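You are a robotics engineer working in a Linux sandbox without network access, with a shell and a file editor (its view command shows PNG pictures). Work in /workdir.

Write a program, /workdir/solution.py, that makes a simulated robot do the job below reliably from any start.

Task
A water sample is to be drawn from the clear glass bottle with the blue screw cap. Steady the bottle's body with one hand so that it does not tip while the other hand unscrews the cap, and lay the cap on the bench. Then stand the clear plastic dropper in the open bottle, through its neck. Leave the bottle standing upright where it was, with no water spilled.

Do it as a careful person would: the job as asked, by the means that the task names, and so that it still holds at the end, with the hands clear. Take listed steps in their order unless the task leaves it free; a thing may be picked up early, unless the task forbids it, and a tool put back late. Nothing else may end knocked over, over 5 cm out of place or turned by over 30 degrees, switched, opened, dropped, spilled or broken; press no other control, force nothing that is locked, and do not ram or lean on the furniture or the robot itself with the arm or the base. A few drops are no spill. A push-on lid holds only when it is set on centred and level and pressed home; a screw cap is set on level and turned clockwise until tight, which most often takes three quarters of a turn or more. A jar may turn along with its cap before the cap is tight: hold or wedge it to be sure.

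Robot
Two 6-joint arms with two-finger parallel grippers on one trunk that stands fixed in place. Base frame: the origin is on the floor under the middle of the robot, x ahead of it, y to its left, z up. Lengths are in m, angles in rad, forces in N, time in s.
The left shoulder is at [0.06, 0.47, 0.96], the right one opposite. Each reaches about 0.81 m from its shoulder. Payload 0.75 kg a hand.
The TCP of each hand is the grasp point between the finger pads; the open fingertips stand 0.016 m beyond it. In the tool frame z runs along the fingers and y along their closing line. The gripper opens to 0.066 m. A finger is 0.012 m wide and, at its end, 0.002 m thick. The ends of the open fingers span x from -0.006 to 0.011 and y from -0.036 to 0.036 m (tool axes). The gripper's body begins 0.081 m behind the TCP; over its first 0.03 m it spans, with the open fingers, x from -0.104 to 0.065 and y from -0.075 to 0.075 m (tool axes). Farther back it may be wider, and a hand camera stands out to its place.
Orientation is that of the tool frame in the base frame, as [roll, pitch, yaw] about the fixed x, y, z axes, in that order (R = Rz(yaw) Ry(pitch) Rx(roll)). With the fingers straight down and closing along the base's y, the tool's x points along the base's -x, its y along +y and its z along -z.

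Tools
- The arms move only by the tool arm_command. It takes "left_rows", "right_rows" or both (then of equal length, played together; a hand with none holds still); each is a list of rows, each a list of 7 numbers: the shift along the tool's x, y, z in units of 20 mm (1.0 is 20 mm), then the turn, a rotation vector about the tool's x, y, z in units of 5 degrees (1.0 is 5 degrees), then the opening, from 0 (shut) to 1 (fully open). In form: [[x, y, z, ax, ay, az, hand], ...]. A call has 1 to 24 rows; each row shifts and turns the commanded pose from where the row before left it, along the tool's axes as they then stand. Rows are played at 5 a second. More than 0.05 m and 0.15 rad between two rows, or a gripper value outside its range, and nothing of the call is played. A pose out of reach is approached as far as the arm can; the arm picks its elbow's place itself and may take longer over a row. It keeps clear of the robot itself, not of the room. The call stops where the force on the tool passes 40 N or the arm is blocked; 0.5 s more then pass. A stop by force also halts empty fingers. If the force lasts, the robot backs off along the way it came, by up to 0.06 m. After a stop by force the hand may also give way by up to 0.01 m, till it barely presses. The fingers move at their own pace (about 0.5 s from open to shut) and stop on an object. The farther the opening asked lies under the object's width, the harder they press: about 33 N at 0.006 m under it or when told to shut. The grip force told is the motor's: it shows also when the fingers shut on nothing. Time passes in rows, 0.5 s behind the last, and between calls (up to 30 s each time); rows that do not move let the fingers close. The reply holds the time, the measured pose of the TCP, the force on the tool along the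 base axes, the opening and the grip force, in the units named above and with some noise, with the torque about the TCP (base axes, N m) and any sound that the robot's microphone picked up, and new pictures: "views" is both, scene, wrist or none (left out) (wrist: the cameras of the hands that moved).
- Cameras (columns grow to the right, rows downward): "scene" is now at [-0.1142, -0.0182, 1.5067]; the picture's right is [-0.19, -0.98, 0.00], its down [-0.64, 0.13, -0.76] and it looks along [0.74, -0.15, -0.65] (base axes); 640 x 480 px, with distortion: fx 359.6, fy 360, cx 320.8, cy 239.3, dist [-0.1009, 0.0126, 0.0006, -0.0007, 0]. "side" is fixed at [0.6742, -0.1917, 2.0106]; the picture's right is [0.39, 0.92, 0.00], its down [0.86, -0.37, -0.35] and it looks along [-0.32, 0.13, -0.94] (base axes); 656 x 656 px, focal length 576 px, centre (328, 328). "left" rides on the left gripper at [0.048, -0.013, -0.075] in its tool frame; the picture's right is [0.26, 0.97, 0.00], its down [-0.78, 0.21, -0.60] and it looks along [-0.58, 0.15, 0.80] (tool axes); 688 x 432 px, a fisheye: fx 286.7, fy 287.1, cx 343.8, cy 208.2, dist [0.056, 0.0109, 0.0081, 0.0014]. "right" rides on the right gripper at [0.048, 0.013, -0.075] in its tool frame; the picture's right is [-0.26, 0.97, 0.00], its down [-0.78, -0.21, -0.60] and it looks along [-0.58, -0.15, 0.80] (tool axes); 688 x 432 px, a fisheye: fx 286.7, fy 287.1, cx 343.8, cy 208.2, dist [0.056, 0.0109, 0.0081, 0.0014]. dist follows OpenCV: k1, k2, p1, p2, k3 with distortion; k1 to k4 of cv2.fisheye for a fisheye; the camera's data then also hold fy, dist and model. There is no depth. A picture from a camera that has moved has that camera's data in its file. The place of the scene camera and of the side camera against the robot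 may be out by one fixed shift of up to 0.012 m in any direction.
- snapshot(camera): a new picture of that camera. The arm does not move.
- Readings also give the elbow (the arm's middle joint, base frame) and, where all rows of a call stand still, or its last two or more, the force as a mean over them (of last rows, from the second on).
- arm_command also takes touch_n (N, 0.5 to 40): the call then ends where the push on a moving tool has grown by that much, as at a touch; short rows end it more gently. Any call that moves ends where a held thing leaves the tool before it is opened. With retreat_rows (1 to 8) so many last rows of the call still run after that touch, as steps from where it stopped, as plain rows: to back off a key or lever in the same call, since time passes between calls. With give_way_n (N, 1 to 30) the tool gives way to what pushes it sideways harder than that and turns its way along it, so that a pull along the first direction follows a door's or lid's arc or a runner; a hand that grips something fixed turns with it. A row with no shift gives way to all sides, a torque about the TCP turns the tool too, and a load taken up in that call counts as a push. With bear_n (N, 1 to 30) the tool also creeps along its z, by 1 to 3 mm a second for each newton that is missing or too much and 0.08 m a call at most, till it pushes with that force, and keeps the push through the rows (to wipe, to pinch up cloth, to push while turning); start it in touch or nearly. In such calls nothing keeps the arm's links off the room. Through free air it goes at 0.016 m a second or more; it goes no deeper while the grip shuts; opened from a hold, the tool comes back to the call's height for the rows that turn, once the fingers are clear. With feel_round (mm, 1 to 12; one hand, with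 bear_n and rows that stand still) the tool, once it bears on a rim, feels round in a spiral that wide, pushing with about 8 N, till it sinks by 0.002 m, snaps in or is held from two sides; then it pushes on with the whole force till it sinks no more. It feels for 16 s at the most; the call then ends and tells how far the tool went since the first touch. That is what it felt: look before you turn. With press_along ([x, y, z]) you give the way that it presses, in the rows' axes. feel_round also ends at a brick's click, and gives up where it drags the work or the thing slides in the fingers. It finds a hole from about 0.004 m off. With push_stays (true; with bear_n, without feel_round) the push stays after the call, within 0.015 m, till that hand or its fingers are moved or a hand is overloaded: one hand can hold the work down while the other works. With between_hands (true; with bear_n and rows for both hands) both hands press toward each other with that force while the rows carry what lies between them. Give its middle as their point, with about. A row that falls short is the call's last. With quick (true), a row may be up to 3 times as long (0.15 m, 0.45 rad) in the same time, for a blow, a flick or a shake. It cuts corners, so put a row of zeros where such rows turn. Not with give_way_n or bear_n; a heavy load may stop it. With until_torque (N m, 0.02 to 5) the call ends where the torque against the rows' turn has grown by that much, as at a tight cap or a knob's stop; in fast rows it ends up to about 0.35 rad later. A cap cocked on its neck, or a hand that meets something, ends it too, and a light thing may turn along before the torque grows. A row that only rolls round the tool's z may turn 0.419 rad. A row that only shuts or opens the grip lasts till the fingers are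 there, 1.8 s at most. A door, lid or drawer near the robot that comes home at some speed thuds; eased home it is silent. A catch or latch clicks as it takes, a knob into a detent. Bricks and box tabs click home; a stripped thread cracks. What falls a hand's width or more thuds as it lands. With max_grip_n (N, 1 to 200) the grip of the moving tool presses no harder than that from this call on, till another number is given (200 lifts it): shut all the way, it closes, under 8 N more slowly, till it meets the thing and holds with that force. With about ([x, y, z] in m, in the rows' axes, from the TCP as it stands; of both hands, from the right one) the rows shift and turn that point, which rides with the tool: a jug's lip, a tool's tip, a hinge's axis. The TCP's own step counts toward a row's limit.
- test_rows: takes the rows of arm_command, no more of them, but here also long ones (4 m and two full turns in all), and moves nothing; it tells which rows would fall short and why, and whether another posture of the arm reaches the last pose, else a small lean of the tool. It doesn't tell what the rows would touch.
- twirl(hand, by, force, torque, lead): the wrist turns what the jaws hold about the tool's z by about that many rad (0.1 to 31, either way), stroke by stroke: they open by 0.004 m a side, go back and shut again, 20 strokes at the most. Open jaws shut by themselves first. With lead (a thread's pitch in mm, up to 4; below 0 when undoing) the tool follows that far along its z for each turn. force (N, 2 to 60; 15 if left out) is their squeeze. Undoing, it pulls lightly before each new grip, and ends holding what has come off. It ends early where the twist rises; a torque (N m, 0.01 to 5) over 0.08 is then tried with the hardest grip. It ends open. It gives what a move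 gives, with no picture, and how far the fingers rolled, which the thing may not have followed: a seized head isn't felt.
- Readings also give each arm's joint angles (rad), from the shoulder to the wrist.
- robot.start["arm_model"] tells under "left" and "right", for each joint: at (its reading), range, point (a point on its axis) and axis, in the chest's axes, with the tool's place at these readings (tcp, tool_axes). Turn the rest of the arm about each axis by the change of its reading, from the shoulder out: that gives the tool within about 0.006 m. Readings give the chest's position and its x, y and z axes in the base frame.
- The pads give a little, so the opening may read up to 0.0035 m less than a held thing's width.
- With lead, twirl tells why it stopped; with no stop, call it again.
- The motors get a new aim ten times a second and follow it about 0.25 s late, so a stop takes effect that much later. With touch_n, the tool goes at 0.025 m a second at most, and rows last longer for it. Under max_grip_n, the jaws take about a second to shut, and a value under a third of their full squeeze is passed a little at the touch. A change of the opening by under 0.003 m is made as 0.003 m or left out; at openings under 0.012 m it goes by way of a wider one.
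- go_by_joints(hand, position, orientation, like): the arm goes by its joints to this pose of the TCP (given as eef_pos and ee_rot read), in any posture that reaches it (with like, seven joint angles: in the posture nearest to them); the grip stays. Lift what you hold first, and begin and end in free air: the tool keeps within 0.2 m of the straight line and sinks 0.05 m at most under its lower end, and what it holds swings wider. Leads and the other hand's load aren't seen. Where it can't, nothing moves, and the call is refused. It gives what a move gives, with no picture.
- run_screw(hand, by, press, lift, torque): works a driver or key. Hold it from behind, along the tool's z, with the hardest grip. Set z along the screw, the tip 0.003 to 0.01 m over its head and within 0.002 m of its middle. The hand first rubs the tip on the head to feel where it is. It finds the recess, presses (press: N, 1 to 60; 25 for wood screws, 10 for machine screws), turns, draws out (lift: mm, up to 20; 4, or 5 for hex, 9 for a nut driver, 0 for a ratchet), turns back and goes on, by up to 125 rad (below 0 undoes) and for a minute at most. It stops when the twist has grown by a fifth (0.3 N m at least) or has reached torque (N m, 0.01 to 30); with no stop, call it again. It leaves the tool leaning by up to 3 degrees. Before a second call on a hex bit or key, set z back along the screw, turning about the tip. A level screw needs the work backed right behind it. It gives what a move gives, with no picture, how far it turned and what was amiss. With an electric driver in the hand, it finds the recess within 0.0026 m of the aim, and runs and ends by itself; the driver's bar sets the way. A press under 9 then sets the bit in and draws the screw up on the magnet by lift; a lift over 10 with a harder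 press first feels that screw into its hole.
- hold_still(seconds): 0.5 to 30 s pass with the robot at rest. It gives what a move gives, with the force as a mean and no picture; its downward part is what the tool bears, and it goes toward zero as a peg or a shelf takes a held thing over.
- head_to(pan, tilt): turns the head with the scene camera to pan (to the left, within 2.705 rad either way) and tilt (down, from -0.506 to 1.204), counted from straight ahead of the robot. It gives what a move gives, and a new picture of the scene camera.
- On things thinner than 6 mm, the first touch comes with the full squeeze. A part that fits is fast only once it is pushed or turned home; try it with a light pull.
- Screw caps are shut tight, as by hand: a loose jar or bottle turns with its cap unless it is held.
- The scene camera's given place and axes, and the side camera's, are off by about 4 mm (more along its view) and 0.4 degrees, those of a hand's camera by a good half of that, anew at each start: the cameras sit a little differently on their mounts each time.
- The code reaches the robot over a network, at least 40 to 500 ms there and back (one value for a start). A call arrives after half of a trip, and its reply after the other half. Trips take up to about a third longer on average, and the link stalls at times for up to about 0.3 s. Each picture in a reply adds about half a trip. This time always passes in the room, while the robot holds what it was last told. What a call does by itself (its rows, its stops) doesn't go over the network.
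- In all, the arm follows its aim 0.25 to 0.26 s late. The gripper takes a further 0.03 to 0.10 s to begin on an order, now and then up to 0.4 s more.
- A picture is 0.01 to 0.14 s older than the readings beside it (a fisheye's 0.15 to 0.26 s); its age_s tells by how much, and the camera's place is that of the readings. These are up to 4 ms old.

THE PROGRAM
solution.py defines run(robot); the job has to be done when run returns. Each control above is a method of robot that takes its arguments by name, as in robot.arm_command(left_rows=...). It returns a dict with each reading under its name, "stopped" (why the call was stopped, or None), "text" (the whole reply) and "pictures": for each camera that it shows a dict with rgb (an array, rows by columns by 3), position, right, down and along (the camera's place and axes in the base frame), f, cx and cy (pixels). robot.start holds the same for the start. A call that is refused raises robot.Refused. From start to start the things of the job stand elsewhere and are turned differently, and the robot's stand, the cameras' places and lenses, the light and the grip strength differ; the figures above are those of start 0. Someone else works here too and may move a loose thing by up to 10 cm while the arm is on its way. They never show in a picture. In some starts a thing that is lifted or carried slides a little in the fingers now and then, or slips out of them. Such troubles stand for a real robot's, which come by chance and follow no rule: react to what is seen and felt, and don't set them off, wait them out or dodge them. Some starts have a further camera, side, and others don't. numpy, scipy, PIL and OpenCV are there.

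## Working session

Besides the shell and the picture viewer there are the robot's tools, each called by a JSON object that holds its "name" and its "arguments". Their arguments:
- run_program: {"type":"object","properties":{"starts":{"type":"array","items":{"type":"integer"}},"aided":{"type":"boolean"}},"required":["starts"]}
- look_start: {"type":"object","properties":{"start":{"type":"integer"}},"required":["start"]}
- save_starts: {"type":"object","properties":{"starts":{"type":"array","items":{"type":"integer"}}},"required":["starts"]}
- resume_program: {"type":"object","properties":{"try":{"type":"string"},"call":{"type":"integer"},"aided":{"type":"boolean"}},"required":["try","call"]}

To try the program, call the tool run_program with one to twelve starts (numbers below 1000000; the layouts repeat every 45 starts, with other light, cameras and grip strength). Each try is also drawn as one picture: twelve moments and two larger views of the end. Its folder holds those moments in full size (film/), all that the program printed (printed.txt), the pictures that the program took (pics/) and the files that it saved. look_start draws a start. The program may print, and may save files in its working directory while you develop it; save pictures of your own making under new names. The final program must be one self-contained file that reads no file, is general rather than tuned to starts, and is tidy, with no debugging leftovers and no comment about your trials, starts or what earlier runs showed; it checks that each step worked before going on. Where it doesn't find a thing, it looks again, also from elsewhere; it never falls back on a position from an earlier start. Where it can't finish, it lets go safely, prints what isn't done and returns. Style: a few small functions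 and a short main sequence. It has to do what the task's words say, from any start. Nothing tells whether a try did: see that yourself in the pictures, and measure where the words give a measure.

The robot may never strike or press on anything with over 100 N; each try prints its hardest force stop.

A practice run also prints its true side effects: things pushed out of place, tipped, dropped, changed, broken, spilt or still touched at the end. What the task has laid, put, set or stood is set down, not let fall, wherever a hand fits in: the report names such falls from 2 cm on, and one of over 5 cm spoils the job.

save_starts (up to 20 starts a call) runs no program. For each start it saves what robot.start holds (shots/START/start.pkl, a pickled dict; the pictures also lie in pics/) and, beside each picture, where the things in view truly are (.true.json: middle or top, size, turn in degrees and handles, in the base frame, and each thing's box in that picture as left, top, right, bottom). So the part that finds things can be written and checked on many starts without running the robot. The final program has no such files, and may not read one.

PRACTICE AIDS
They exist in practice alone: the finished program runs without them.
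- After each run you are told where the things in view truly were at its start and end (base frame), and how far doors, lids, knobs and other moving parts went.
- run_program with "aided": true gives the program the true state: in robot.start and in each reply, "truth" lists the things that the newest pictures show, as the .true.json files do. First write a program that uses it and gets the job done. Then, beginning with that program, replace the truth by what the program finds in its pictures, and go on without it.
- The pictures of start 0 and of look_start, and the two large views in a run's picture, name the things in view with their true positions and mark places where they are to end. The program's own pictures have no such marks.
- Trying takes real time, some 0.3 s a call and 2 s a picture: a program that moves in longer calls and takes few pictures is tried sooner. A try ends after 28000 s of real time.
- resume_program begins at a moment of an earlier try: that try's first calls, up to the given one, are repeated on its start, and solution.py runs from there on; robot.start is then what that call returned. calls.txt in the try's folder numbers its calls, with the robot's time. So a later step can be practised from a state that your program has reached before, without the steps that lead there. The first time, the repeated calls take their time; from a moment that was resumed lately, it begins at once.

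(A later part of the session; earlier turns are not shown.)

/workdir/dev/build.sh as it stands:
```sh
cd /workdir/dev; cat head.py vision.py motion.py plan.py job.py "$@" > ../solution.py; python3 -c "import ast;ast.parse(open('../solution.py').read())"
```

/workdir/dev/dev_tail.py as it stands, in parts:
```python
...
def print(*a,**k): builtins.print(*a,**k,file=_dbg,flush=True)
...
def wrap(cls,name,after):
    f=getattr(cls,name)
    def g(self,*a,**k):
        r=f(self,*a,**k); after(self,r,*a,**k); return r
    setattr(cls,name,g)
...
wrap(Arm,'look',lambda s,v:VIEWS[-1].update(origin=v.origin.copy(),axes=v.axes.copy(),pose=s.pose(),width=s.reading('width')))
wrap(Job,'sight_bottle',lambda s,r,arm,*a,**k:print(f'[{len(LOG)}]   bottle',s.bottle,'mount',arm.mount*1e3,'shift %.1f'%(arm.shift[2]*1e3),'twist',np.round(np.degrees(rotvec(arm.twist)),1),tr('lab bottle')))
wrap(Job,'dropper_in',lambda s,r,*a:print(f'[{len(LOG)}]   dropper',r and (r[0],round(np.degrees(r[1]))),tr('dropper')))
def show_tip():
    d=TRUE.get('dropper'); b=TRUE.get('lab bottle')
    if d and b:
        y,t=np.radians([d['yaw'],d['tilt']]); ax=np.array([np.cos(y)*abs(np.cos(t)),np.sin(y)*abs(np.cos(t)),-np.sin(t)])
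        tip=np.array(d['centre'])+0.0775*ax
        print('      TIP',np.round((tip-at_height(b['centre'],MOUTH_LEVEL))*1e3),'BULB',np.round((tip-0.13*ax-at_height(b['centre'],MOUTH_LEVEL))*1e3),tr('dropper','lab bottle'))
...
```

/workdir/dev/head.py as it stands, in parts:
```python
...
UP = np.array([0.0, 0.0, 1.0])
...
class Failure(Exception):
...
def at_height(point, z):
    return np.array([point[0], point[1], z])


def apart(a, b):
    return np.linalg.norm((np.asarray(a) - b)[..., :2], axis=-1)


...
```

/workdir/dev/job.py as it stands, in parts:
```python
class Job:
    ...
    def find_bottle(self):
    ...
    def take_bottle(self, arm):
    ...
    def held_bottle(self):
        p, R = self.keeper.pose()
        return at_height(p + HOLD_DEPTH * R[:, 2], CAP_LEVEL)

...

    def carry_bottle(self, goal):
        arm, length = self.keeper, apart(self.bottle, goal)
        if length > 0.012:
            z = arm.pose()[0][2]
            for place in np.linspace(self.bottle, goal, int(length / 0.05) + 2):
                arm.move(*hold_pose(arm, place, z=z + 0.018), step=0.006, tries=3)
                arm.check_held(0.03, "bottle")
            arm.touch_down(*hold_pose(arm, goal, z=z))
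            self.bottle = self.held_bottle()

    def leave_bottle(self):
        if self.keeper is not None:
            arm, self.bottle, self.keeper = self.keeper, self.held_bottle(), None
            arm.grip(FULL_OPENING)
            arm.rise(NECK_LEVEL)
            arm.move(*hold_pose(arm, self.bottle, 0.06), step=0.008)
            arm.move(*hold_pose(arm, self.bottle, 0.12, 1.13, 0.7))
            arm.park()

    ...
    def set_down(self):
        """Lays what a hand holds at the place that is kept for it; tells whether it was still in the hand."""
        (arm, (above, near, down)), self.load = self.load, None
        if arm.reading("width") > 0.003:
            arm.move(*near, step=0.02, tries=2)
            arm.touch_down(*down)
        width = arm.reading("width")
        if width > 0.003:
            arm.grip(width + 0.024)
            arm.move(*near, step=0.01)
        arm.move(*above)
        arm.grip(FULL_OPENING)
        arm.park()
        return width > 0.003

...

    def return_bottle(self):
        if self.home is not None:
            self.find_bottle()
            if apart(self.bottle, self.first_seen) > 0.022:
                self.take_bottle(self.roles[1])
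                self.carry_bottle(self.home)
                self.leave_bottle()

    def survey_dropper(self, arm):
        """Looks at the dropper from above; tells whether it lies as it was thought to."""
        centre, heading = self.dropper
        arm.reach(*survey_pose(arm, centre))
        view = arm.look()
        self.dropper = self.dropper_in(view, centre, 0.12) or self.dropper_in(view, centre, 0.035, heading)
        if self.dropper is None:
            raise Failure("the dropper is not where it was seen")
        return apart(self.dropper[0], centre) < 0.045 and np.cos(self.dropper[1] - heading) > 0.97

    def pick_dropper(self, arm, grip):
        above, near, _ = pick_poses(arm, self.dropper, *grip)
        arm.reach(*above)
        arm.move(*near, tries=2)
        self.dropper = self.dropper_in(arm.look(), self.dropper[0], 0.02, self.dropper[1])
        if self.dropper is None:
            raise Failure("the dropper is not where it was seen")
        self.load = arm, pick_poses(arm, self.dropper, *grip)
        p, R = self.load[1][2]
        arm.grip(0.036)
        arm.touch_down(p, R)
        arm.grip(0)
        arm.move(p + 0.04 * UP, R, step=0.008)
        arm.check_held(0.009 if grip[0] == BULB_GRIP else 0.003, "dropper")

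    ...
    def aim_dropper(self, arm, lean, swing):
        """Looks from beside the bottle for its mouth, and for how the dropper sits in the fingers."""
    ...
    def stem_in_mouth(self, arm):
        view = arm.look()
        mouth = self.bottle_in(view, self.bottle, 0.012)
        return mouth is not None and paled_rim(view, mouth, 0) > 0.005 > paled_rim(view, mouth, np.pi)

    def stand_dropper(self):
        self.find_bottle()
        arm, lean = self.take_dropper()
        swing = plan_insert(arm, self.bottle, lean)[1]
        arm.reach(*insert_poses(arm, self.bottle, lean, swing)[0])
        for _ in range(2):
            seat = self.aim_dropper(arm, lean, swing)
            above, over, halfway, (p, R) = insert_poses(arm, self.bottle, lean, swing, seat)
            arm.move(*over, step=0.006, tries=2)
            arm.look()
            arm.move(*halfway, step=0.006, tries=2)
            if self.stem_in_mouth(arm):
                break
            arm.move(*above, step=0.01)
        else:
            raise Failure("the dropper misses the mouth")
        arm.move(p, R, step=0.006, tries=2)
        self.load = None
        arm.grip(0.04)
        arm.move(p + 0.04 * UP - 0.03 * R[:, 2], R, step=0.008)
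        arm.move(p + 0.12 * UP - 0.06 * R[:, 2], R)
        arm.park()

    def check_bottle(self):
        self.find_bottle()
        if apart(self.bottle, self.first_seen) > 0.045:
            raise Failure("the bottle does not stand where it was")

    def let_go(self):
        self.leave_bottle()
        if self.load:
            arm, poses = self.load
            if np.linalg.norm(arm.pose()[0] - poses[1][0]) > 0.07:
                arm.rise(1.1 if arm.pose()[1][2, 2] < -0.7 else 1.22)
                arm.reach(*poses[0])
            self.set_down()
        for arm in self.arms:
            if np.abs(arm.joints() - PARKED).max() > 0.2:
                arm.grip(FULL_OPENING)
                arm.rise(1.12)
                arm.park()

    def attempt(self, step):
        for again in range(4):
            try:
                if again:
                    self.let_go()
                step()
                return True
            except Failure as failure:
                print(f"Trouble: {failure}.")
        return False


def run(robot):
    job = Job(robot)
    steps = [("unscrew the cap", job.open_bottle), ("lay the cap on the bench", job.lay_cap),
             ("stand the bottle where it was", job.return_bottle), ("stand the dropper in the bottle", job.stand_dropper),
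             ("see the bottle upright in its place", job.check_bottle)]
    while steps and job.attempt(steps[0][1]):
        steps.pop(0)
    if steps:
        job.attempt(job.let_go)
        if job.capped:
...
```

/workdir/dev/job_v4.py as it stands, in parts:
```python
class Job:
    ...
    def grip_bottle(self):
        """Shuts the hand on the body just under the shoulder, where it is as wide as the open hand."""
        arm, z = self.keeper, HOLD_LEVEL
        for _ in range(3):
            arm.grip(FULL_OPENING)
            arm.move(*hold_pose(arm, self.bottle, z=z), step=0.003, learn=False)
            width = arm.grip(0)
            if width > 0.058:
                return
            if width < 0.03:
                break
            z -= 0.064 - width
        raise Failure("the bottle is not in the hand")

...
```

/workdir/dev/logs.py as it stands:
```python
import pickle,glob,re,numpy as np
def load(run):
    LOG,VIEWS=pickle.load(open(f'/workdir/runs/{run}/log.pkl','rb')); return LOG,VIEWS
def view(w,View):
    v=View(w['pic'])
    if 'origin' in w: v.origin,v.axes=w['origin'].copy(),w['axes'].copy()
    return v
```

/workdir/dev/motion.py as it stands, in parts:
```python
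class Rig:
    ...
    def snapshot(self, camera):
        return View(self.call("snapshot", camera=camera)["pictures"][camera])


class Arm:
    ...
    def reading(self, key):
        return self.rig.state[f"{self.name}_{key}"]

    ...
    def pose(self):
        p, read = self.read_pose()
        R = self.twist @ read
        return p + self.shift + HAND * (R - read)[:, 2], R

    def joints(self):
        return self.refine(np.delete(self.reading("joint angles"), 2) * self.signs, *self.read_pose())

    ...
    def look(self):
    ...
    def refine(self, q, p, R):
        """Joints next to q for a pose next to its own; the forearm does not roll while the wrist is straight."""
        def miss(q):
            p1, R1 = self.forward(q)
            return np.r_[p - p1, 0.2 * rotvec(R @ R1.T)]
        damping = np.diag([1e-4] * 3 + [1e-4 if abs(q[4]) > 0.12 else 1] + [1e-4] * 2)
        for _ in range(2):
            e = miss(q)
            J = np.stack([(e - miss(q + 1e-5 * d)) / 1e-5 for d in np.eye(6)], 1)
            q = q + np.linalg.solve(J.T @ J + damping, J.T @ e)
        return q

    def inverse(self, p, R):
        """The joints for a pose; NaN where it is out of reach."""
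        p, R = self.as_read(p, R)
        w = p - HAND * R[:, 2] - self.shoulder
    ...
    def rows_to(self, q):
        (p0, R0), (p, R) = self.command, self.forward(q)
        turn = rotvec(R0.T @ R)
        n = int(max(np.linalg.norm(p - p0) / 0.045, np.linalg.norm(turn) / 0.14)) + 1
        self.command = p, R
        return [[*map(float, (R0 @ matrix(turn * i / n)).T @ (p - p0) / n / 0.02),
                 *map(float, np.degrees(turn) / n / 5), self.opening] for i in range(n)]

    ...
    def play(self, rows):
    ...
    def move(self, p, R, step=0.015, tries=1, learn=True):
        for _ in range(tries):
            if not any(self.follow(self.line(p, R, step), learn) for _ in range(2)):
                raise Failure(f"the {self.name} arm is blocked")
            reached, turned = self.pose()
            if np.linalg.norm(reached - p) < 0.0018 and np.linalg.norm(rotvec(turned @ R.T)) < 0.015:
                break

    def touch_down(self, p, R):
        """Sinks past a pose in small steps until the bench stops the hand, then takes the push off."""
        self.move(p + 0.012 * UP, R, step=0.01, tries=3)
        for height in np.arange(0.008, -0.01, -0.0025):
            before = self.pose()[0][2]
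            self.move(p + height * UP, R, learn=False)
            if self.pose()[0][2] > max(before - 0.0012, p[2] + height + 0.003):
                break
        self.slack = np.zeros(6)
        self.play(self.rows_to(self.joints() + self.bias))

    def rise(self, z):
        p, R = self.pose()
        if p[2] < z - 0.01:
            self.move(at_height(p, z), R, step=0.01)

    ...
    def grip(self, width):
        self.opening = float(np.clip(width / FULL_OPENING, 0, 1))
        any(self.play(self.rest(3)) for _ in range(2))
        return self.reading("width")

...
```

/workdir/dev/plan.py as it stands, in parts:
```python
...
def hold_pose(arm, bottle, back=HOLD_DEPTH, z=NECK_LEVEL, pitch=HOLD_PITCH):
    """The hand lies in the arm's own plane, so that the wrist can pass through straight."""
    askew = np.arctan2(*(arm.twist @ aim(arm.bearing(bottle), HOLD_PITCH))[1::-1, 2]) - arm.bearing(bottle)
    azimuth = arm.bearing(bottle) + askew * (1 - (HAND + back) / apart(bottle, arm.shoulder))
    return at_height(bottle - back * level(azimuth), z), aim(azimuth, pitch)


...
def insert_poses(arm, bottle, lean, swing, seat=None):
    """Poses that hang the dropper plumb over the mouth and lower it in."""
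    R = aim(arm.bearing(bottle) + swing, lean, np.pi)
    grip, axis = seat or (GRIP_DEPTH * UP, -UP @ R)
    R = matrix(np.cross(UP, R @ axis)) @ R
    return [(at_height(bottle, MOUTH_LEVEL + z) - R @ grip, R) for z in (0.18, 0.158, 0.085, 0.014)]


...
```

```bash
cd /workdir/dev; for f in head vision motion plan job; do cp $f.py ${f}_v5.py; done
python3 - <<'E'
import re
def sub(f,a,b):
    s=open(f).read(); assert s.count(a)==1,(f,a,s.count(a)); open(f,'w').write(s.replace(a,b))
s=open('motion.py').read()
a=s.index('    def touch_down'); b=s.index('    def rise')
s=s[:a]+'''    def touch_down(self, p, R):
        """Sinks past a pose in small steps; where something stops the hand, takes the push off and says so."""
        heights = [self.pose()[0][2]] * 2
        for z in np.arange(heights[0] - 0.003, p[2] - 0.012, -0.0025):
            self.move(at_height(p, z), R, learn=False)
            heights.append(self.pose()[0][2])
            if heights[-1] > max(heights[-3] - 0.002, z + 0.005):
                self.slack = np.zeros(6)
                self.play(self.rows_to(self.joints() + self.bias))
                return True
        return False

'''+s[b:]
open('motion.py','w').write(s)
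s=open('job.py').read()
a=s.index('    def carry_bottle'); b=s.index('    def leave_bottle')
s=s[:a]+'''    def carry_bottle(self, goal):
        """Lifts the bottle by its neck and stands it at the goal, or short of it as soon as it slides in the fingers."""
        arm, length = self.keeper, apart(self.bottle, goal)
        if length < 0.012:
            return
        z, width = arm.pose()[0][2], arm.reading("width")
        for place in np.linspace(self.bottle, goal, int(length / 0.03) + 2):
            arm.move(*hold_pose(arm, place, z=z + 0.018), step=0.006, tries=2)
            slid = abs(arm.reading("width") - width) > 0.0006 or arm.pose()[0][2] > z + 0.026
            if slid:
                break
        arm.touch_down(*hold_pose(arm, place, z=z))
        self.bottle = self.held_bottle()
        if slid:
            raise Failure("the bottle slid in the fingers")

'''+s[b:]
a=s.index('    def return_bottle'); b=s.index('    def survey_dropper')
s=s[:a]+'''    def bottle_off_home(self):
        self.find_bottle()
        return apart(self.bottle, self.first_seen) if self.home is not None else 0

    def return_bottle(self):
        if self.bottle_off_home() > 0.025:
            self.take_bottle(self.roles[1])
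            self.carry_bottle(self.home)
            self.leave_bottle()
            if self.bottle_off_home() > 0.04:
                raise Failure("the bottle does not stand where it was")

'''+s[b:]
a=s.index('    def check_bottle'); b=s.index('    def let_go')
s=s[:a]+s[b:]
a=s.index('    def attempt')
s=s[:a]+'''    def attempt(self, step):
        for again in range(6):
            try:
                if again:
                    self.let_go()
                step()
                return True
            except Failure as failure:
                print(f"Trouble: {failure}.")
        return step != self.let_go and not self.attempt(self.let_go) and False


def run(robot):
    job = Job(robot)
    steps = [("unscrew the cap", job.open_bottle), ("lay the cap on the bench", job.lay_cap),
             ("stand the bottle where it was", job.return_bottle), ("stand the dropper in the bottle", job.stand_dropper),
             ("leave the bottle upright in its place", job.return_bottle)]
    undone = [name for name, step in steps if not job.attempt(step)]
    if undone:
        print("Not done:", "; ".join(undone))
'''
open('job.py','w').write(s)
sub('job.py','''            arm.move(*near, step=0.02, tries=2)
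            arm.touch_down(*down)''','''            arm.move(*near, step=0.02, tries=2)
            arm.move(down[0] + 0.012 * UP, down[1], step=0.01, tries=3)
            arm.touch_down(*down)''')
sub('job.py','''        arm.grip(0.036)
''','''        arm.grip(0.036)
        arm.move(p + 0.012 * UP, R, step=0.01, tries=3)
''')
sub('job.py','''    def stand_dropper(self):
''','''    def stand_dropper(self):
        if self.capped:
            raise Failure("the bottle is not open")
''')
sub('job.py','''        for _ in range(2):
            seat = self.aim_dropper(arm, lean, swing)
            above, over, halfway, (p, R) = insert_poses(arm, self.bottle, lean, swing, seat)
            arm.move(*over, step=0.006, tries=2)
            arm.look()
            arm.move(*halfway, step=0.006, tries=2)
            if self.stem_in_mouth(arm):
                break
''','''        for _ in range(3):
            seat = self.aim_dropper(arm, lean, swing)
            above, over, entry, halfway, (p, R) = insert_poses(arm, self.bottle, lean, swing, seat)
            arm.move(*over, step=0.006, tries=2)
            arm.look()
            if not arm.touch_down(*entry):
                arm.move(*halfway, step=0.006, learn=False)
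                if self.stem_in_mouth(arm):
                    break
''')
sub('plan.py','(0.18, 0.158, 0.085, 0.014)','(0.18, 0.158, 0.128, 0.085, 0.014)')
sub('dev_tail.py',"wrap(Job,'sight_bottle'","""wrap(Arm,'look',lambda s,v:s.rig.snapshot('scene') if 0.008<s.reading('width')<0.013 else None)
wrap(Arm,'touch_down',lambda s,r,p,R:(print('   TOUCH',r,'%.1f'%((s.pose()[0][2]-p[2])*1e3)),show_tip() if p[2]>1.1 else None))
wrap(Job,'sight_bottle'""")
E
sh build.sh dev_tail.py
```

```text
(no output)
```

{"name": "run_program", "arguments": {"starts": [31,32,33,34,35,36,37,38,39,40,41,42], "aided": true}}

```text
start 31: the program ran to its end; ended at 418 s after 225 calls; force stops 0; side effects: none; picture: runs/017_start31/film.png
truly, at the start (base frame, m): lab bottle middle [0.586, -0.1, 0.978], turned 11.0 degrees; dropper middle [0.359, 0.072, 0.917], turned 96.0 degrees; bench scale tare button middle [0.584, 0.545, 0.929], slid to -0.0 (shut 0.0, open 0.002); nail brush middle [0.63, 0.33, 0.927], turned 0.0 degrees; sampling spoon middle [0.636, 0.424, 0.914], turned 5.0 degrees
truly, at the end (base frame, m): lab bottle middle [0.589, -0.094, 0.978], turned 9.0 degrees; dropper middle [0.592, -0.093, 0.993], turned -132.0 degrees; bench scale tare button middle [0.584, 0.545, 0.929], slid to -0.0 (shut 0.0, open 0.002); cap middle [0.545, -0.206, 0.923], turned 151.0 degrees; nail brush middle [0.63, 0.33, 0.927], turned 0.0 degrees; sampling spoon middle [0.636, 0.424, 0.914], turned 5.0 degrees
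truly, parts that move: bench scale tare button slides from 0 (shut) to 2 (open) mm: -0 at the start, -0 to -0 on the way, -0 at the end

start 32: the program ran to its end; ended at 439 s after 271 calls; force stops 0; side effects: none; picture: runs/017_start32/film.png
truly, at the start (base frame, m): lab bottle middle [0.582, -0.066, 0.978], turned -94.0 degrees; dropper middle [0.409, -0.034, 0.917], turned -113.0 degrees; bench scale tare button middle [0.584, 0.445, 0.929], slid to -0.0 (shut 0.0, open 0.002); bench scale middle [0.67, 0.5, 0.919], turned -90.0 degrees; soil core middle [0.612, 0.692, 0.939], turned -91.0 degrees
truly, at the end (base frame, m): lab bottle middle [0.585, -0.062, 0.978], turned -93.0 degrees; dropper middle [0.583, -0.063, 0.991], turned 26.0 degrees; bench scale tare button middle [0.584, 0.445, 0.929], slid to -0.0 (shut 0.0, open 0.002); cap middle [0.527, -0.279, 0.923], turned 42.0 degrees; soil core middle [0.612, 0.692, 0.939], turned -91.0 degrees
truly, parts that move: bench scale tare button slides from 0 (shut) to 2 (open) mm: -0 at the start, -0 to -0 on the way, -0 at the end

start 33: the program ran to its end; ended at 275 s after 160 calls; force stops 0; side effects: none; picture: runs/017_start33/film.png
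truly, at the start (base frame, m): lab bottle middle [0.45, 0.081, 0.978], turned -81.0 degrees; dropper middle [0.292, -0.006, 0.917], turned 68.0 degrees; bench scale tare button middle [0.534, 0.445, 0.929], slid to -0.0 (shut 0.0, open 0.002); bench scale middle [0.62, 0.5, 0.919], turned -90.0 degrees; soil core middle [0.562, 0.692, 0.939], turned -91.0 degrees; sampling spoon middle [0.586, 0.324, 0.914], turned 5.0 degrees; cap middle [0.45, 0.081, 1.039], turned -81.0 degrees; nail brush middle [0.58, 0.23, 0.927], turned 0.0 degrees
truly, at the end (base frame, m): lab bottle middle [0.452, 0.083, 0.978], turned -81.0 degrees; dropper middle [0.45, 0.08, 0.992], turned 63.0 degrees; bench scale tare button middle [0.534, 0.445, 0.929], slid to -0.0 (shut 0.0, open 0.002); cap middle [0.469, 0.223, 0.923], turned -46.0 degrees; bench scale middle [0.62, 0.5, 0.919], turned -90.0 degrees; soil core middle [0.562, 0.692, 0.939], turned -91.0 degrees; sampling spoon middle [0.586, 0.324, 0.914], turned 5.0 degrees; nail brush middle [0.58, 0.23, 0.927], turned 0.0 degrees
truly, parts that move: bench scale tare button slides from 0 (shut) to 2 (open) mm: -0 at the start, -0 to -0 on the way, -0 at the end

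start 34: the program ran to its end; ended at 379 s after 222 calls; force stops 0; side effects: none; picture: runs/017_start34/film.png
truly, at the start (base frame, m): lab bottle middle [0.575, -0.163, 0.978], turned -9.0 degrees; dropper middle [0.357, -0.111, 0.917], turned -110.0 degrees; bench scale tare button middle [0.534, 0.395, 0.929], slid to -0.0 (shut 0.0, open 0.002); soil core middle [0.562, 0.642, 0.939], turned -91.0 degrees; bench scale middle [0.62, 0.45, 0.919], turned -90.0 degrees; soil core middle [0.562, 0.72, 0.939], turned -98.0 degrees; cap middle [0.575, -0.163, 1.039], turned -9.0 degrees; soil core middle [0.638, 0.642, 0.939], turned -70.0 degrees; sampling spoon middle [0.586, 0.274, 0.914], turned 5.0 degrees
truly, at the end (base frame, m): lab bottle middle [0.586, -0.15, 0.978], turned -12.0 degrees; dropper middle [0.584, -0.149, 0.992], turned 42.0 degrees; bench scale tare button middle [0.534, 0.395, 0.929], slid to -0.0 (shut 0.0, open 0.002); soil core middle [0.562, 0.642, 0.939], turned -91.0 degrees; cap middle [0.475, 0.19, 0.923], turned 42.0 degrees; bench scale middle [0.62, 0.45, 0.919], turned -90.0 degrees; soil core middle [0.562, 0.72, 0.939], turned -98.0 degrees; sampling spoon middle [0.586, 0.274, 0.914], turned 5.0 degrees
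truly, parts that move: bench scale tare button slides from 0 (shut) to 2 (open) mm: -0 at the start, -0 to -0 on the way, -0 at the end

start 35: the program ran to its end; ended at 307 s after 178 calls; force stops 0; side effects: none; picture: runs/017_start35/film.png
truly, at the start (base frame, m): lab bottle middle [0.497, -0.065, 0.978], turned 105.0 degrees; dropper middle [0.359, -0.119, 0.917], turned 34.0 degrees; bench scale tare button middle [0.534, 0.495, 0.929], slid to -0.0 (shut 0.0, open 0.002); sampling spoon middle [0.586, 0.374, 0.914], turned 5.0 degrees; bench scale middle [0.62, 0.55, 0.919], turned -90.0 degrees; nail brush middle [0.58, 0.28, 0.927], turned 0.0 degrees; soil core middle [0.562, 0.742, 0.939], turned -91.0 degrees
truly, at the end (base frame, m): lab bottle middle [0.494, -0.062, 0.978], turned 103.0 degrees; dropper middle [0.488, -0.064, 0.992], turned 26.0 degrees; bench scale tare button middle [0.534, 0.495, 0.929], slid to -0.0 (shut 0.0, open 0.002); cap middle [0.445, 0.199, 0.923], turned 152.0 degrees; sampling spoon middle [0.586, 0.374, 0.914], turned 5.0 degrees; nail brush middle [0.58, 0.28, 0.927], turned 0.0 degrees; bench scale middle [0.62, 0.55, 0.919], turned -90.0 degrees; soil core middle [0.562, 0.742, 0.939], turned -91.0 degrees
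truly, parts that move: bench scale tare button slides from 0 (shut) to 2 (open) mm: -0 at the start, -0 to -0 on the way, -0 at the end

start 36: the program ran to its end; ended at 334 s after 175 calls; force stops 0; side effects: none; picture: runs/017_start36/film.png
truly, at the start (base frame, m): lab bottle middle [0.647, 0.224, 0.978], turned -115.0 degrees; dropper middle [0.412, 0.057, 0.917], turned 44.0 degrees; cap middle [0.647, 0.224, 1.039], turned -115.0 degrees
truly, at the end (base frame, m): lab bottle middle [0.65, 0.223, 0.978], turned -118.0 degrees; dropper middle [0.412, 0.057, 0.917], turned 44.0 degrees; cap middle [0.536, 0.367, 0.923], turned -98.0 degrees; sponge middle [0.62, 0.43, 0.926]; nail brush middle [0.63, 0.53, 0.927], turned 0.0 degrees
truly, parts that move: bench scale tare button slides from 0 (shut) to 2 (open) mm: -0 at the start, -0 to -0 on the way, -0 at the end

start 37: the program ran to its end; ended at 374 s after 203 calls; force stops 0; side effects: none; picture: runs/017_start37/film.png
truly, at the start (base frame, m): lab bottle middle [0.484, -0.036, 0.978], turned -56.0 degrees; dropper middle [0.361, -0.137, 0.917], turned -86.0 degrees; bench scale tare button middle [0.534, 0.395, 0.929], slid to -0.0 (shut 0.0, open 0.002); soil core middle [0.562, 0.642, 0.939], turned -91.0 degrees; bench scale middle [0.62, 0.45, 0.919], turned -90.0 degrees; soil core middle [0.562, 0.72, 0.939], turned -98.0 degrees; soil core middle [0.638, 0.642, 0.939], turned -70.0 degrees; sampling spoon middle [0.586, 0.274, 0.914], turned 5.0 degrees
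truly, at the end (base frame, m): lab bottle middle [0.488, -0.03, 0.978], turned -50.0 degrees; dropper middle [0.488, -0.034, 0.992], turned 74.0 degrees; bench scale tare button middle [0.534, 0.395, 0.929], slid to -0.0 (shut 0.0, open 0.002); cap middle [0.431, 0.206, 0.923], turned -3.0 degrees; soil core middle [0.562, 0.642, 0.939], turned -91.0 degrees; bench scale middle [0.62, 0.45, 0.919], turned -90.0 degrees; soil core middle [0.562, 0.72, 0.939], turned -98.0 degrees
truly, parts that move: bench scale tare button slides from 0 (shut) to 2 (open) mm: -0 at the start, -0 to -0 on the way, -0 at the end

start 38: the program ran to its end; ended at 457 s after 257 calls; force stops 0; side effects: none; picture: runs/017_start38/film.png
truly, at the start (base frame, m): lab bottle middle [0.636, 0.154, 0.978], turned -97.0 degrees; dropper middle [0.482, 0.01, 0.917], turned -139.0 degrees; bench scale tare button middle [0.534, 0.595, 0.929], slid to -0.0 (shut 0.0, open 0.002); nail brush middle [0.58, 0.38, 0.927], turned 0.0 degrees; sampling spoon middle [0.586, 0.474, 0.914], turned 5.0 degrees; sponge middle [0.57, 0.28, 0.926]; bench scale middle [0.62, 0.65, 0.919], turned -90.0 degrees
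truly, at the end (base frame, m): lab bottle middle [0.638, 0.15, 0.978], turned -99.0 degrees; dropper middle [0.639, 0.148, 0.993], turned 54.0 degrees; bench scale tare button middle [0.534, 0.595, 0.929], slid to -0.0 (shut 0.0, open 0.002); nail brush middle [0.58, 0.38, 0.927], turned 0.0 degrees; sampling spoon middle [0.586, 0.474, 0.914], turned 5.0 degrees; sponge middle [0.57, 0.28, 0.926]; bench scale middle [0.62, 0.65, 0.919], turned -90.0 degrees
truly, parts that move: bench scale tare button slides from 0 (shut) to 2 (open) mm: -0 at the start, -0 to -0 on the way, -0 at the end

start 39: the program ran to its end; ended at 411 s after 247 calls; force stops 0; side effects: none; picture: runs/017_start39/film.png
truly, at the start (base frame, m): lab bottle middle [0.59, 0.116, 0.978], turned 169.0 degrees; dropper middle [0.458, 0.042, 0.917], turned -162.0 degrees; sponge middle [0.62, 0.43, 0.926]; nail brush middle [0.63, 0.53, 0.927], turned 0.0 degrees
truly, at the end (base frame, m): lab bottle middle [0.598, 0.112, 0.978], turned 168.0 degrees; dropper middle [0.596, 0.115, 0.992], turned -81.0 degrees; cap middle [0.511, 0.284, 0.923], turned -172.0 degrees; sponge middle [0.62, 0.43, 0.926]; nail brush middle [0.63, 0.53, 0.927], turned 0.0 degrees

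start 40: the program ran to its end; ended at 515 s after 281 calls; force stops 0; side effects: none; picture: runs/017_start40/film.png
truly, at the start (base frame, m): lab bottle middle [0.526, -0.109, 0.978], turned 4.0 degrees; dropper middle [0.443, 0.061, 0.917], turned 103.0 degrees; bench scale tare button middle [0.534, 0.495, 0.929], slid to -0.0 (shut 0.0, open 0.002); sampling spoon middle [0.586, 0.374, 0.914], turned 5.0 degrees; bench scale middle [0.62, 0.55, 0.919], turned -90.0 degrees; nail brush middle [0.58, 0.28, 0.927], turned 0.0 degrees; cap middle [0.526, -0.109, 1.039], turned 4.0 degrees
truly, at the end (base frame, m): lab bottle middle [0.529, -0.102, 0.978], turned 4.0 degrees; dropper middle [0.53, -0.099, 0.992], turned -160.0 degrees; bench scale tare button middle [0.534, 0.495, 0.929], slid to -0.0 (shut 0.0, open 0.002); sampling spoon middle [0.586, 0.374, 0.914], turned 5.0 degrees; bench scale middle [0.62, 0.55, 0.919], turned -90.0 degrees; nail brush middle [0.58, 0.28, 0.927], turned 0.0 degrees
truly, parts that move: bench scale tare button slides from 0 (shut) to 2 (open) mm: -0 at the start, -0 to -0 on the way, -0 at the end

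start 41: the program ran to its end; ended at 387 s after 250 calls; force stops 0; side effects: none; picture: runs/017_start41/film.png
truly, at the start (base frame, m): lab bottle middle [0.598, -0.116, 0.978], turned 169.0 degrees; dropper middle [0.336, 0.046, 0.917], turned -27.0 degrees; bench scale tare button middle [0.534, 0.395, 0.929], slid to -0.0 (shut 0.0, open 0.002); soil core middle [0.562, 0.642, 0.939], turned -91.0 degrees; bench scale middle [0.62, 0.45, 0.919], turned -90.0 degrees; soil core middle [0.562, 0.72, 0.939], turned -98.0 degrees; soil core middle [0.638, 0.642, 0.939], turned -70.0 degrees; sampling spoon middle [0.586, 0.274, 0.914], turned 5.0 degrees
truly, at the end (base frame, m): lab bottle middle [0.598, -0.114, 0.978], turned 169.0 degrees; dropper middle [0.596, -0.12, 0.992], turned 43.0 degrees; cap middle [0.424, 0.273, 0.923], turned -136.0 degrees; bench scale tare button middle [0.534, 0.395, 0.929], slid to -0.0 (shut 0.0, open 0.002); soil core middle [0.562, 0.642, 0.939], turned -91.0 degrees; bench scale middle [0.62, 0.45, 0.919], turned -90.0 degrees; soil core middle [0.562, 0.72, 0.939], turned -98.0 degrees; soil core middle [0.638, 0.642, 0.939], turned -70.0 degrees; sampling spoon middle [0.586, 0.274, 0.914], turned 5.0 degrees
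truly, parts that move: bench scale tare button slides from 0 (shut) to 2 (open) mm: -0 at the start, -0 to -0 on the way, -0 at the end; compressor switch turns from 0 (shut) to 90 (open) degrees: 0 at the start, 0 to 0 on the way, 0 at the end

start 42: the program ran to its end; ended at 410 s after 222 calls; force stops 0; side effects: none; picture: runs/017_start42/film.png
truly, at the start (base frame, m): lab bottle middle [0.511, -0.028, 0.978], turned 37.0 degrees; dropper middle [0.38, -0.169, 0.917], turned -125.0 degrees; bench scale tare button middle [0.534, 0.395, 0.929], slid to -0.0 (shut 0.0, open 0.002); soil core middle [0.562, 0.642, 0.939], turned -91.0 degrees; bench scale middle [0.62, 0.45, 0.919], turned -90.0 degrees; soil core middle [0.562, 0.72, 0.939], turned -98.0 degrees; soil core middle [0.638, 0.642, 0.939], turned -70.0 degrees; sampling spoon middle [0.586, 0.274, 0.914], turned 5.0 degrees
truly, at the end (base frame, m): lab bottle middle [0.513, -0.025, 0.978], turned 37.0 degrees; dropper middle [0.509, -0.028, 0.992], turned 64.0 degrees; bench scale tare button middle [0.534, 0.395, 0.929], slid to -0.0 (shut 0.0, open 0.002); cap middle [0.448, 0.19, 0.923], turned 79.0 degrees; bench scale middle [0.62, 0.45, 0.919], turned -90.0 degrees; soil core middle [0.638, 0.642, 0.939], turned -70.0 degrees; sampling spoon middle [0.586, 0.274, 0.914], turned 5.0 degrees
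truly, parts that move: bench scale tare button slides from 0 (shut) to 2 (open) mm: -0 at the start, -0 to -0 on the way, -0 at the end
```

```bash
cd /workdir; for n in 31 32 33 34 35 36 37 38 39 40 41 42; do echo "== $n"; grep -h "Trouble\|Not done\|STOP\|REACH\|GUARD\|BODY\|CARRIED\|PLAN\|TIP\|SEAT \|PICKED\|Traceback\|SOUND\|TOUCH" runs/017_start$n/dbg.txt | cut -c1-150; done; cd dev; python3 t51.py 017
```

```text
== 31
PLAN spot [ 0.41  -0.15   1.039] right left
   TOUCH True 0.0
CARRIED [ 0.411 -0.15   1.039] lab bottle [0.409, -0.159, 0.978] yaw 17.0 tilt 0;
BODY 0.0643 1.0110379124504005
PLAN cap [ 0.54 -0.2   0.91]
   TOUCH True 3.2
   TOUCH True -0.6
CARRIED [ 0.589 -0.091  1.039] lab bottle [0.589, -0.095, 0.978] yaw 9.0 tilt 0;
   TOUCH True 2.7
Trouble: the dropper is not in the hand.
   TOUCH True 2.9
PICKED right (-0.058, 0.17, -0.15, 0) 0.0115
      SEAT lean 0.17 pivot 4 yaw 0.0 aside 1
   TOUCH False -7.9
      TIP [  1.  -4. -12.] BULB [  3.   3. 117.] dropper [0.591, -0.094, 1.111] yaw -110.0 tilt 87; lab bottle [0.589, -0.094, 0.978] yaw 9.0 tilt 0;
   GUARD True
      TIP [  1.  -5. -43.] BULB [ 3.  2. 86.] dropper [0.591, -0.095, 1.08] yaw -109.0 tilt 87; lab bottle [0.589, -0.094, 0.978] yaw 9.0 tilt 0;
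== 32
PLAN spot [ 0.43  -0.17   1.039] right left
   TOUCH True -0.3
CARRIED [ 0.432 -0.172  1.039] lab bottle [0.429, -0.178, 0.978] yaw -94.0 tilt 1;
BODY 0.0609 1.0153332046574934
PLAN cap [ 0.52 -0.28  0.91]
   TOUCH True -1.4
   TOUCH True 0.2
CARRIED [ 0.585 -0.059  1.039] lab bottle [0.585, -0.063, 0.978] yaw -93.0 tilt 0;
PLAN fetch 0.11544214629022857 right (-0.055, 0.5, 0, 3.141592653589793)
   TOUCH True 5.8
PICKED right (-0.055, 0.5, 0, 3.141592653589793) 0.0118
PLAN lay (array([ 0.38 , -0.116,  0.916]), np.float64(4.69350995990605))
   TOUCH True 5.3
   TOUCH True 4.4
PICKED right (-0.058, 0.0, 0.15, 0) 0.0113
      SEAT lean 0.00 pivot 0 yaw -1.5 aside 1
   TOUCH True -1.5
      TIP [ -1.   0. -12.] BULB [  2.   3. 117.] dropper [0.586, -0.06, 1.111] yaw -141.0 tilt 88; lab bottle [0.585, -0.062, 0.978] yaw -93.0 tilt 0;
      SEAT lean 0.00 pivot -1 yaw -0.5 aside 0
   TOUCH False -14.5
      TIP [  5.   4. -23.] BULB [  5.   4. 107.] dropper [0.59, -0.058, 1.1] yaw -120.0 tilt 90; lab bottle [0.585, -0.062, 0.978] yaw -93.0 tilt 0;
   GUARD True
      TIP [  6.   5. -51.] BULB [ 6.  5. 79.] dropper [0.591, -0.057, 1.072] yaw -82.0 tilt 90; lab bottle [0.585, -0.062, 0.978] yaw -93.0 tilt 0;
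== 33
PLAN spot [0.38  0.12  1.039] right right
   TOUCH True 17.5
CARRIED [0.38  0.119 1.039] lab bottle [0.373, 0.121, 0.994] yaw -74.0 tilt 0;
BODY 0.0642 1.0138027072528348
PLAN cap [0.47 0.2  0.91]
   TOUCH True -2.0
CARRIED [0.459 0.079 1.039] lab bottle [0.451, 0.082, 0.978] yaw -81.0 tilt 1;
   TOUCH True 6.5
   TOUCH True 2.5
PICKED right (-0.058, 0.0, 0, 0) 0.0118
      SEAT lean 0.00 pivot 0 yaw 0.0 aside 0
   TOUCH False -10.0
      TIP [  0.   4. -23.] BULB [  0.   4. 107.] dropper [0.452, 0.087, 1.1] yaw 160.0 tilt 90; lab bottle [0.452, 0.083, 0.978] yaw -81.0 tilt 0;
   GUARD True
      TIP [  0.   5. -55.] BULB [ 0.  5. 75.] dropper [0.452, 0.088, 1.069] yaw 152.0 tilt 90; lab bottle [0.452, 0.083, 0.978] yaw -81.0 tilt 0;
== 34
PLAN spot [0.37  0.11  1.039] right right
   TOUCH True -2.1
CARRIED [0.37  0.11  1.039] lab bottle [0.367, 0.101, 0.979] yaw 23.0 tilt 1;
BODY 0.0639 1.005999316521732
PLAN cap [0.47 0.19 0.91]
[80] STOP arm_command stopped in row 7 (right hand): the held thing left the tool; the commanded pose is now the
Trouble: what the right hand held has slipped out.
   TOUCH True 5.5
   TOUCH True 6.3
CARRIED [ 0.583 -0.156  1.039] lab bottle [0.585, -0.151, 0.979] yaw -12.0 tilt 1;
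Trouble: the dropper is not where it was seen.
   TOUCH True -2.7
PICKED right (-0.058, 0.0, 0, 0) 0.0118
      SEAT lean 0.00 pivot 3 yaw 0.0 aside 0
   TOUCH False -9.4
      TIP [  5.   5. -16.] BULB [  1.  -0. 113.] dropper [0.589, -0.148, 1.107] yaw 54.0 tilt 87; lab bottle [0.586, -0.15, 0.978] yaw -12.0 tilt 0;
   GUARD True
      TIP [  5.   6. -49.] BULB [ 1.  1. 80.] dropper [0.589, -0.147, 1.074] yaw 53.0 tilt 87; lab bottle [0.586, -0.15, 0.978] yaw -12.0 tilt 0;
== 35
PLAN spot [0.36  0.1   1.039] right right
   TOUCH False -3.7
CARRIED [0.359 0.1   1.039] lab bottle [0.359, 0.094, 0.979] yaw 124.0 tilt 1;
BODY 0.0628 1.00515881843493
PLAN cap [0.43 0.2  0.91]
   TOUCH True 10.6
CARRIED [ 0.499 -0.057  1.039] lab bottle [0.494, -0.063, 0.979] yaw 103.0 tilt 1;
   TOUCH True 6.3
   TOUCH True 3.0
PICKED right (-0.058, 0.17, 0, 0) 0.0116
      SEAT lean 0.17 pivot 3 yaw -0.5 aside 1
   TOUCH False -11.5
      TIP [ -3.  -1. -22.] BULB [ -1.   4. 107.] dropper [0.492, -0.06, 1.101] yaw -112.0 tilt 88; lab bottle [0.494, -0.062, 0.978] yaw 103.0 tilt 0;
   GUARD True
      TIP [ -3.  -1. -54.] BULB [-1.  4. 75.] dropper [0.492, -0.06, 1.069] yaw -111.0 tilt 88; lab bottle [0.494, -0.062, 0.978] yaw 103.0 tilt 0;
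== 36
PLAN spot [0.44  0.18  1.039] left right
   TOUCH True -4.9
CARRIED [0.44  0.179 1.039] lab bottle [0.446, 0.18, 0.979] yaw -129.0 tilt 2;
BODY 0.0605 1.0108063580781264
PLAN cap [0.53 0.37 0.91]
   TOUCH True 5.6
   TOUCH True 5.2
CARRIED [0.645 0.225 1.039] lab bottle [0.651, 0.223, 0.978] yaw -118.0 tilt 0;
PLAN fetch 1.310752311339413 right (0.015, 0.7, -0.3, 3.141592653589793)
Trouble: the dropper is not where it was seen.
PLAN fetch 1.4644863610326626 right (0.015, 0.7, -0.3, 3.141592653589793)
Trouble: the dropper is not where it was seen.
PLAN fetch 1.5786071593905466 right (0.015, 0.7, -0.3, 3.141592653589793)
Trouble: the dropper is not where it was seen.
PLAN fetch 1.5792524263301695 right (0.015, 0.7, -0.3, 3.141592653589793)
Trouble: the dropper is not where it was seen.
PLAN fetch 1.077215338227966 right (0.015, 0.7, -0.3, 3.141592653589793)
Trouble: the dropper is not where it was seen.
PLAN fetch 1.3083668695331698 right (0.015, 0.7, -0.3, 3.141592653589793)
Trouble: the dropper is not where it was seen.
Not done: stand the dropper in the bottle
== 37
PLAN spot [0.35  0.09  1.039] right right
   TOUCH True 26.5
Trouble: the bottle slid in the fingers.
   TOUCH True -1.3
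CARRIED [0.349 0.09  1.039] lab bottle [0.355, 0.085, 0.978] yaw -30.0 tilt 0;
BODY 0.0638 1.0113827455421256
PLAN cap [0.43 0.21 0.91]
   TOUCH True 2.2
CARRIED [ 0.483 -0.027  1.039] lab bottle [0.487, -0.032, 0.979] yaw -50.0 tilt 2;
   TOUCH True 4.9
   TOUCH True 2.0
PICKED right (-0.058, 0.0, 0, 0) 0.0117
      SEAT lean 0.00 pivot 4 yaw 0.0 aside 0
   TOUCH False -12.7
      TIP [  1.   1. -27.] BULB [  3.   2. 102.] dropper [0.49, -0.028, 1.096] yaw -147.0 tilt 89; lab bottle [0.488, -0.03, 0.978] yaw -50.0 tilt 0;
   GUARD True
      TIP [ -0.   0. -60.] BULB [ 2.  1. 69.] dropper [0.489, -0.029, 1.063] yaw -150.0 tilt 89; lab bottle [0.488, -0.03, 0.978] yaw -50.0 tilt 0;
== 38
PLAN spot [0.44  0.18  1.039] left right
   TOUCH True -2.3
CARRIED [0.441 0.178 1.039] lab bottle [0.445, 0.176, 0.978] yaw -107.0 tilt 0;
BODY 0.064 1.01252877110728
PLAN cap [0.37 0.06 0.91]
   TOUCH True 7.1
   TOUCH True 2.2
CARRIED [0.632 0.157 1.039] lab bottle [0.639, 0.151, 0.978] yaw -99.0 tilt 1;
PLAN fetch 0.1452123914721095 right (-0.055, 0.7, 0, 3.141592653589793)
   TOUCH True 14.5
PICKED right (-0.055, 0.7, 0, 3.141592653589793) 0.0099
PLAN lay (array([ 0.31 , -0.054,  0.916]), np.float64(4.639724354387525))
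[155] STOP arm_command stopped in row 3 (right hand): the held thing left the tool; the commanded pose is now the
Trouble: what the right hand held has slipped out.
PLAN fetch 0.15652067332339753 right (-0.055, 0.7, 0, 3.141592653589793)
   TOUCH True 5.3
PICKED right (-0.055, 0.7, 0, 3.141592653589793) 0.0118
PLAN lay (array([ 0.33 , -0.054,  0.916]), np.float64(4.952457891787808))
   TOUCH True -3.5
   TOUCH True 0.1
PICKED left (-0.058, 0.17, 0, 0) 0.0118
      SEAT lean 0.17 pivot 3 yaw -0.5 aside 1
   TOUCH False -9.0
      TIP [  2.   4. -13.] BULB [  0.  -3. 116.] dropper [0.639, 0.15, 1.11] yaw 70.0 tilt 87; lab bottle [0.638, 0.15, 0.978] yaw -99.0 tilt 0;
   GUARD True
      TIP [  2.   1. -46.] BULB [-1. -5. 83.] dropper [0.638, 0.147, 1.077] yaw 62.0 tilt 87; lab bottle [0.638, 0.15, 0.978] yaw -99.0 tilt 0;
== 39
PLAN spot [0.43  0.17  1.039] left right
   TOUCH True -0.1
CARRIED [0.432 0.171 1.039] lab bottle [0.424, 0.171, 0.978] yaw 163.0 tilt 1;
BODY 0.0641 1.0085394221875654
PLAN cap [0.51 0.29 0.91]
   TOUCH True -2.1
   TOUCH True -0.2
CARRIED [0.598 0.117 1.039] lab bottle [0.598, 0.112, 0.978] yaw 168.0 tilt 0;
PLAN fetch 0.20896972323546437 left (-0.055, 0.7, 0, 3.141592653589793)
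Trouble: the dropper is not where it was seen.
PLAN fetch 0.19839946311550163 right (-0.055, 0.7, 0, 0)
PLAN fetch 0.5416649076261681 right (0.015, 0.7, 0, 3.141592653589793)
   TOUCH True 8.2
PICKED right (0.015, 0.7, 0, 3.141592653589793) 0.0061
PLAN lay (array([0.424, 0.094, 0.916]), np.float64(4.116125578789226))
   TOUCH True 14.6
   TOUCH True 4.9
PICKED left (-0.058, 0.17, 0, 0) 0.0116
      SEAT lean 0.17 pivot 1 yaw -0.5 aside 0
   TOUCH False -13.8
      TIP [ -2.  -1. -24.] BULB [  1.  -4. 105.] dropper [0.598, 0.109, 1.099] yaw 137.0 tilt 88; lab bottle [0.598, 0.112, 0.978] yaw 168.0 tilt 0;
   GUARD True
      TIP [ -2.  -1. -54.] BULB [ 1. -4. 75.] dropper [0.598, 0.109, 1.069] yaw 137.0 tilt 88; lab bottle [0.598, 0.112, 0.978] yaw 168.0 tilt 0;
== 40
PLAN spot [ 0.41  -0.15   1.039] right left
   TOUCH True 0.4
CARRIED [ 0.412 -0.15   1.039] lab bottle [0.404, -0.162, 0.978] yaw 6.0 tilt 0;
BODY 0.0634 1.0111672128509666
PLAN cap [ 0.34 -0.03  0.91]
   TOUCH True -3.6
   TOUCH True -0.4
CARRIED [ 0.535 -0.096  1.039] lab bottle [0.53, -0.102, 0.978] yaw 4.0 tilt 0;
PLAN fetch 0.13071541668765174 left (-0.055, 0.5, 0, 3.141592653589793)
   TOUCH True 3.0
PICKED left (-0.055, 0.5, 0, 3.141592653589793) 0.0117
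PLAN lay (array([0.418, 0.068, 0.916]), np.float64(1.4151424220741025))
   TOUCH True 3.0
Trouble: the dropper is not where it was seen.
PLAN fetch 0.20316999257388713 left (-0.055, 0.7, 0, 3.141592653589793)
   TOUCH True 3.4
PICKED left (-0.055, 0.7, 0, 3.141592653589793) 0.0117
PLAN lay (array([0.438, 0.056, 0.916]), np.float64(1.5009831567151228))
   TOUCH True 3.3
   TOUCH True 6.2
PICKED right (-0.058, 0.35, -0.15, 0) 0.0112
      SEAT lean 0.35 pivot 6 yaw -0.5 aside 1
   TOUCH False -12.3
      TIP [ -1.   3. -18.] BULB [  6.   3. 111.] dropper [0.532, -0.099, 1.105] yaw 177.0 tilt 87; lab bottle [0.529, -0.102, 0.978] yaw 4.0 tilt 0;
   GUARD True
      TIP [ -1.   1. -50.] BULB [ 6.  1. 79.] dropper [0.532, -0.101, 1.073] yaw 177.0 tilt 87; lab bottle [0.529, -0.102, 0.978] yaw 4.0 tilt 0;
== 41
PLAN spot [0.39  0.14  1.039] right right
   TOUCH True 0.2
CARRIED [0.39  0.14  1.039] lab bottle [0.389, 0.135, 0.978] yaw -163.0 tilt 1;
BODY 0.0641 1.0064275091287898
PLAN cap [0.43 0.28 0.91]
   TOUCH True -0.2
CARRIED [ 0.6   -0.11   1.039] lab bottle [0.597, -0.114, 0.978] yaw 169.0 tilt 1;
   TOUCH True 4.3
PLAN fetch 0.005317531170451617 left (-0.055, 0.0, 0, 0)
   TOUCH True 3.4
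PICKED left (-0.055, 0.0, 0, 0) 0.0115
PLAN lay (array([0.372, 0.048, 0.916]), np.float64(7.02939970166106))
   TOUCH True 4.1
   TOUCH True 2.2
Trouble: the dropper is not in the hand.
   TOUCH True 2.5
   TOUCH True 2.9
PICKED right (-0.058, 0.17, 0, 0) 0.0118
      SEAT lean 0.17 pivot 0 yaw 0.0 aside 1
   TOUCH False -11.4
      TIP [  0.  -2. -20.] BULB [  1.  -0. 109.] dropper [0.599, -0.115, 1.103] yaw -115.0 tilt 89; lab bottle [0.598, -0.114, 0.978] yaw 169.0 tilt 0
   GUARD True
      TIP [  1.  -3. -52.] BULB [ 1. -1. 77.] dropper [0.599, -0.116, 1.071] yaw -107.0 tilt 89; lab bottle [0.598, -0.114, 0.978] yaw 169.0 tilt 0;
== 42
PLAN spot [0.35  0.09  1.039] right right
   TOUCH True 1.0
CARRIED [0.35  0.09  1.039] lab bottle [0.352, 0.086, 0.978] yaw 55.0 tilt 1;
BODY 0.0618 1.0144644445074273
PLAN cap [0.45 0.19 0.91]
   TOUCH True -0.6
CARRIED [ 0.51  -0.025  1.039] lab bottle [0.511, -0.026, 0.979] yaw 37.0 tilt 2;
   TOUCH True 0.7
PLAN fetch 0.05277549975096102 right (-0.055, 0.25, 0, 3.141592653589793)
   TOUCH True 2.3
PICKED right (-0.055, 0.25, 0, 3.141592653589793) 0.0118
PLAN lay (array([ 0.38 , -0.166,  0.916]), np.float64(4.466617157146787))
   TOUCH True 2.5
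   TOUCH True 0.0
PICKED right (-0.058, 0.0, 0, 0) 0.0118
      SEAT lean 0.00 pivot -1 yaw 0.0 aside 0
   TOUCH False -9.3
      TIP [ -2.   1. -17.] BULB [ -2.  -1. 112.] dropper [0.511, -0.025, 1.106] yaw 81.0 tilt 91; lab bottle [0.513, -0.025, 0.978] yaw 37.0 tilt 0;
   GUARD True
      TIP [ -1.   1. -51.] BULB [-1.  1. 79.] dropper [0.512, -0.024, 1.073] yaw 81.0 tilt 90; lab bottle [0.513, -0.025, 0.978] yaw 37.0 tilt 0;
start31  017 r 0.17 piv   4 yaw  0.0 as  1 tip [-5.1  0.6 23.7] bulb [   4.2    1.9  158.4] hang [-9.3 -1.3] az 56 w 0.0115
start32  017 r 0.00 piv   0 yaw -1.5 as  1 tip [ 0.3 -1.7 15.5] bulb [  4.8  -0.4 150.5] hang [-4.5 -1.4] az 18 w 0.0113
start32  017 r 0.00 piv  -1 yaw -0.5 as  0 tip [  3.6   0.1  16.5] bulb [  8.3  -0.1 151.5] hang [-4.7  0.2] az 18 w 0.0113
start33  017 r 0.00 piv   0 yaw  0.0 as  0 tip [  1.2   4.3  16.5] bulb [   2.9    2.7  151.5] hang [-1.8  1.6] az 33 w 0.0118
start34  017 r 0.00 piv   3 yaw  0.0 as  0 tip [  5.9   4.5  21.6] bulb [  1.4  -0.9 156.4] hang [ 4.6  5.4] az 11 w 0.0118
start35  017 r 0.17 piv   3 yaw -0.5 as  1 tip [-1.8  2.3 17.5] bulb [   2.9    2.9  152.5] hang [-4.7 -0.6] az 64 w 0.0116
start37  017 r 0.00 piv   4 yaw  0.0 as  0 tip [  1.8   0.8  14.5] bulb [   1.8    0.8  149.5] hang [-0.  0.] az 67 w 0.0117
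start38  017 l 0.17 piv   3 yaw -0.5 as  1 tip [-0.5 -3.6 24.6] bulb [   2.9    2.6  159.4] hang [-3.4 -6.2] az -48 w 0.0118
start39  017 l 0.17 piv   1 yaw -0.5 as  0 tip [-0.2 -0.4 19.5] bulb [   2.6    3.3  154.5] hang [-2.9 -3.7] az -12 w 0.0116
start40  017 r 0.35 piv   6 yaw -0.5 as  1 tip [-0.3  2.6 23.6] bulb [  6.2  -0.1 158.4] hang [-6.5  2.7] az 17 w 0.0112
start41  017 r 0.17 piv   0 yaw  0.0 as  1 tip [-1.9  0.8 21.5] bulb [   0.4    0.8  156.5] hang [-2.4  0. ] az 54 w 0.0118
start42  017 r 0.00 piv  -1 yaw  0.0 as  0 tip [-0.9  0.4 22.5] bulb [ -0.9   0.4 157.5] hang [-0.  0.] az 25 w 0.0118
[  0.2   0.9  19.8   3.1   1.2 154.7  -3.   -0.3] [ 2.7  2.2  3.4  2.4  1.4  3.3  3.4  2.8]
```

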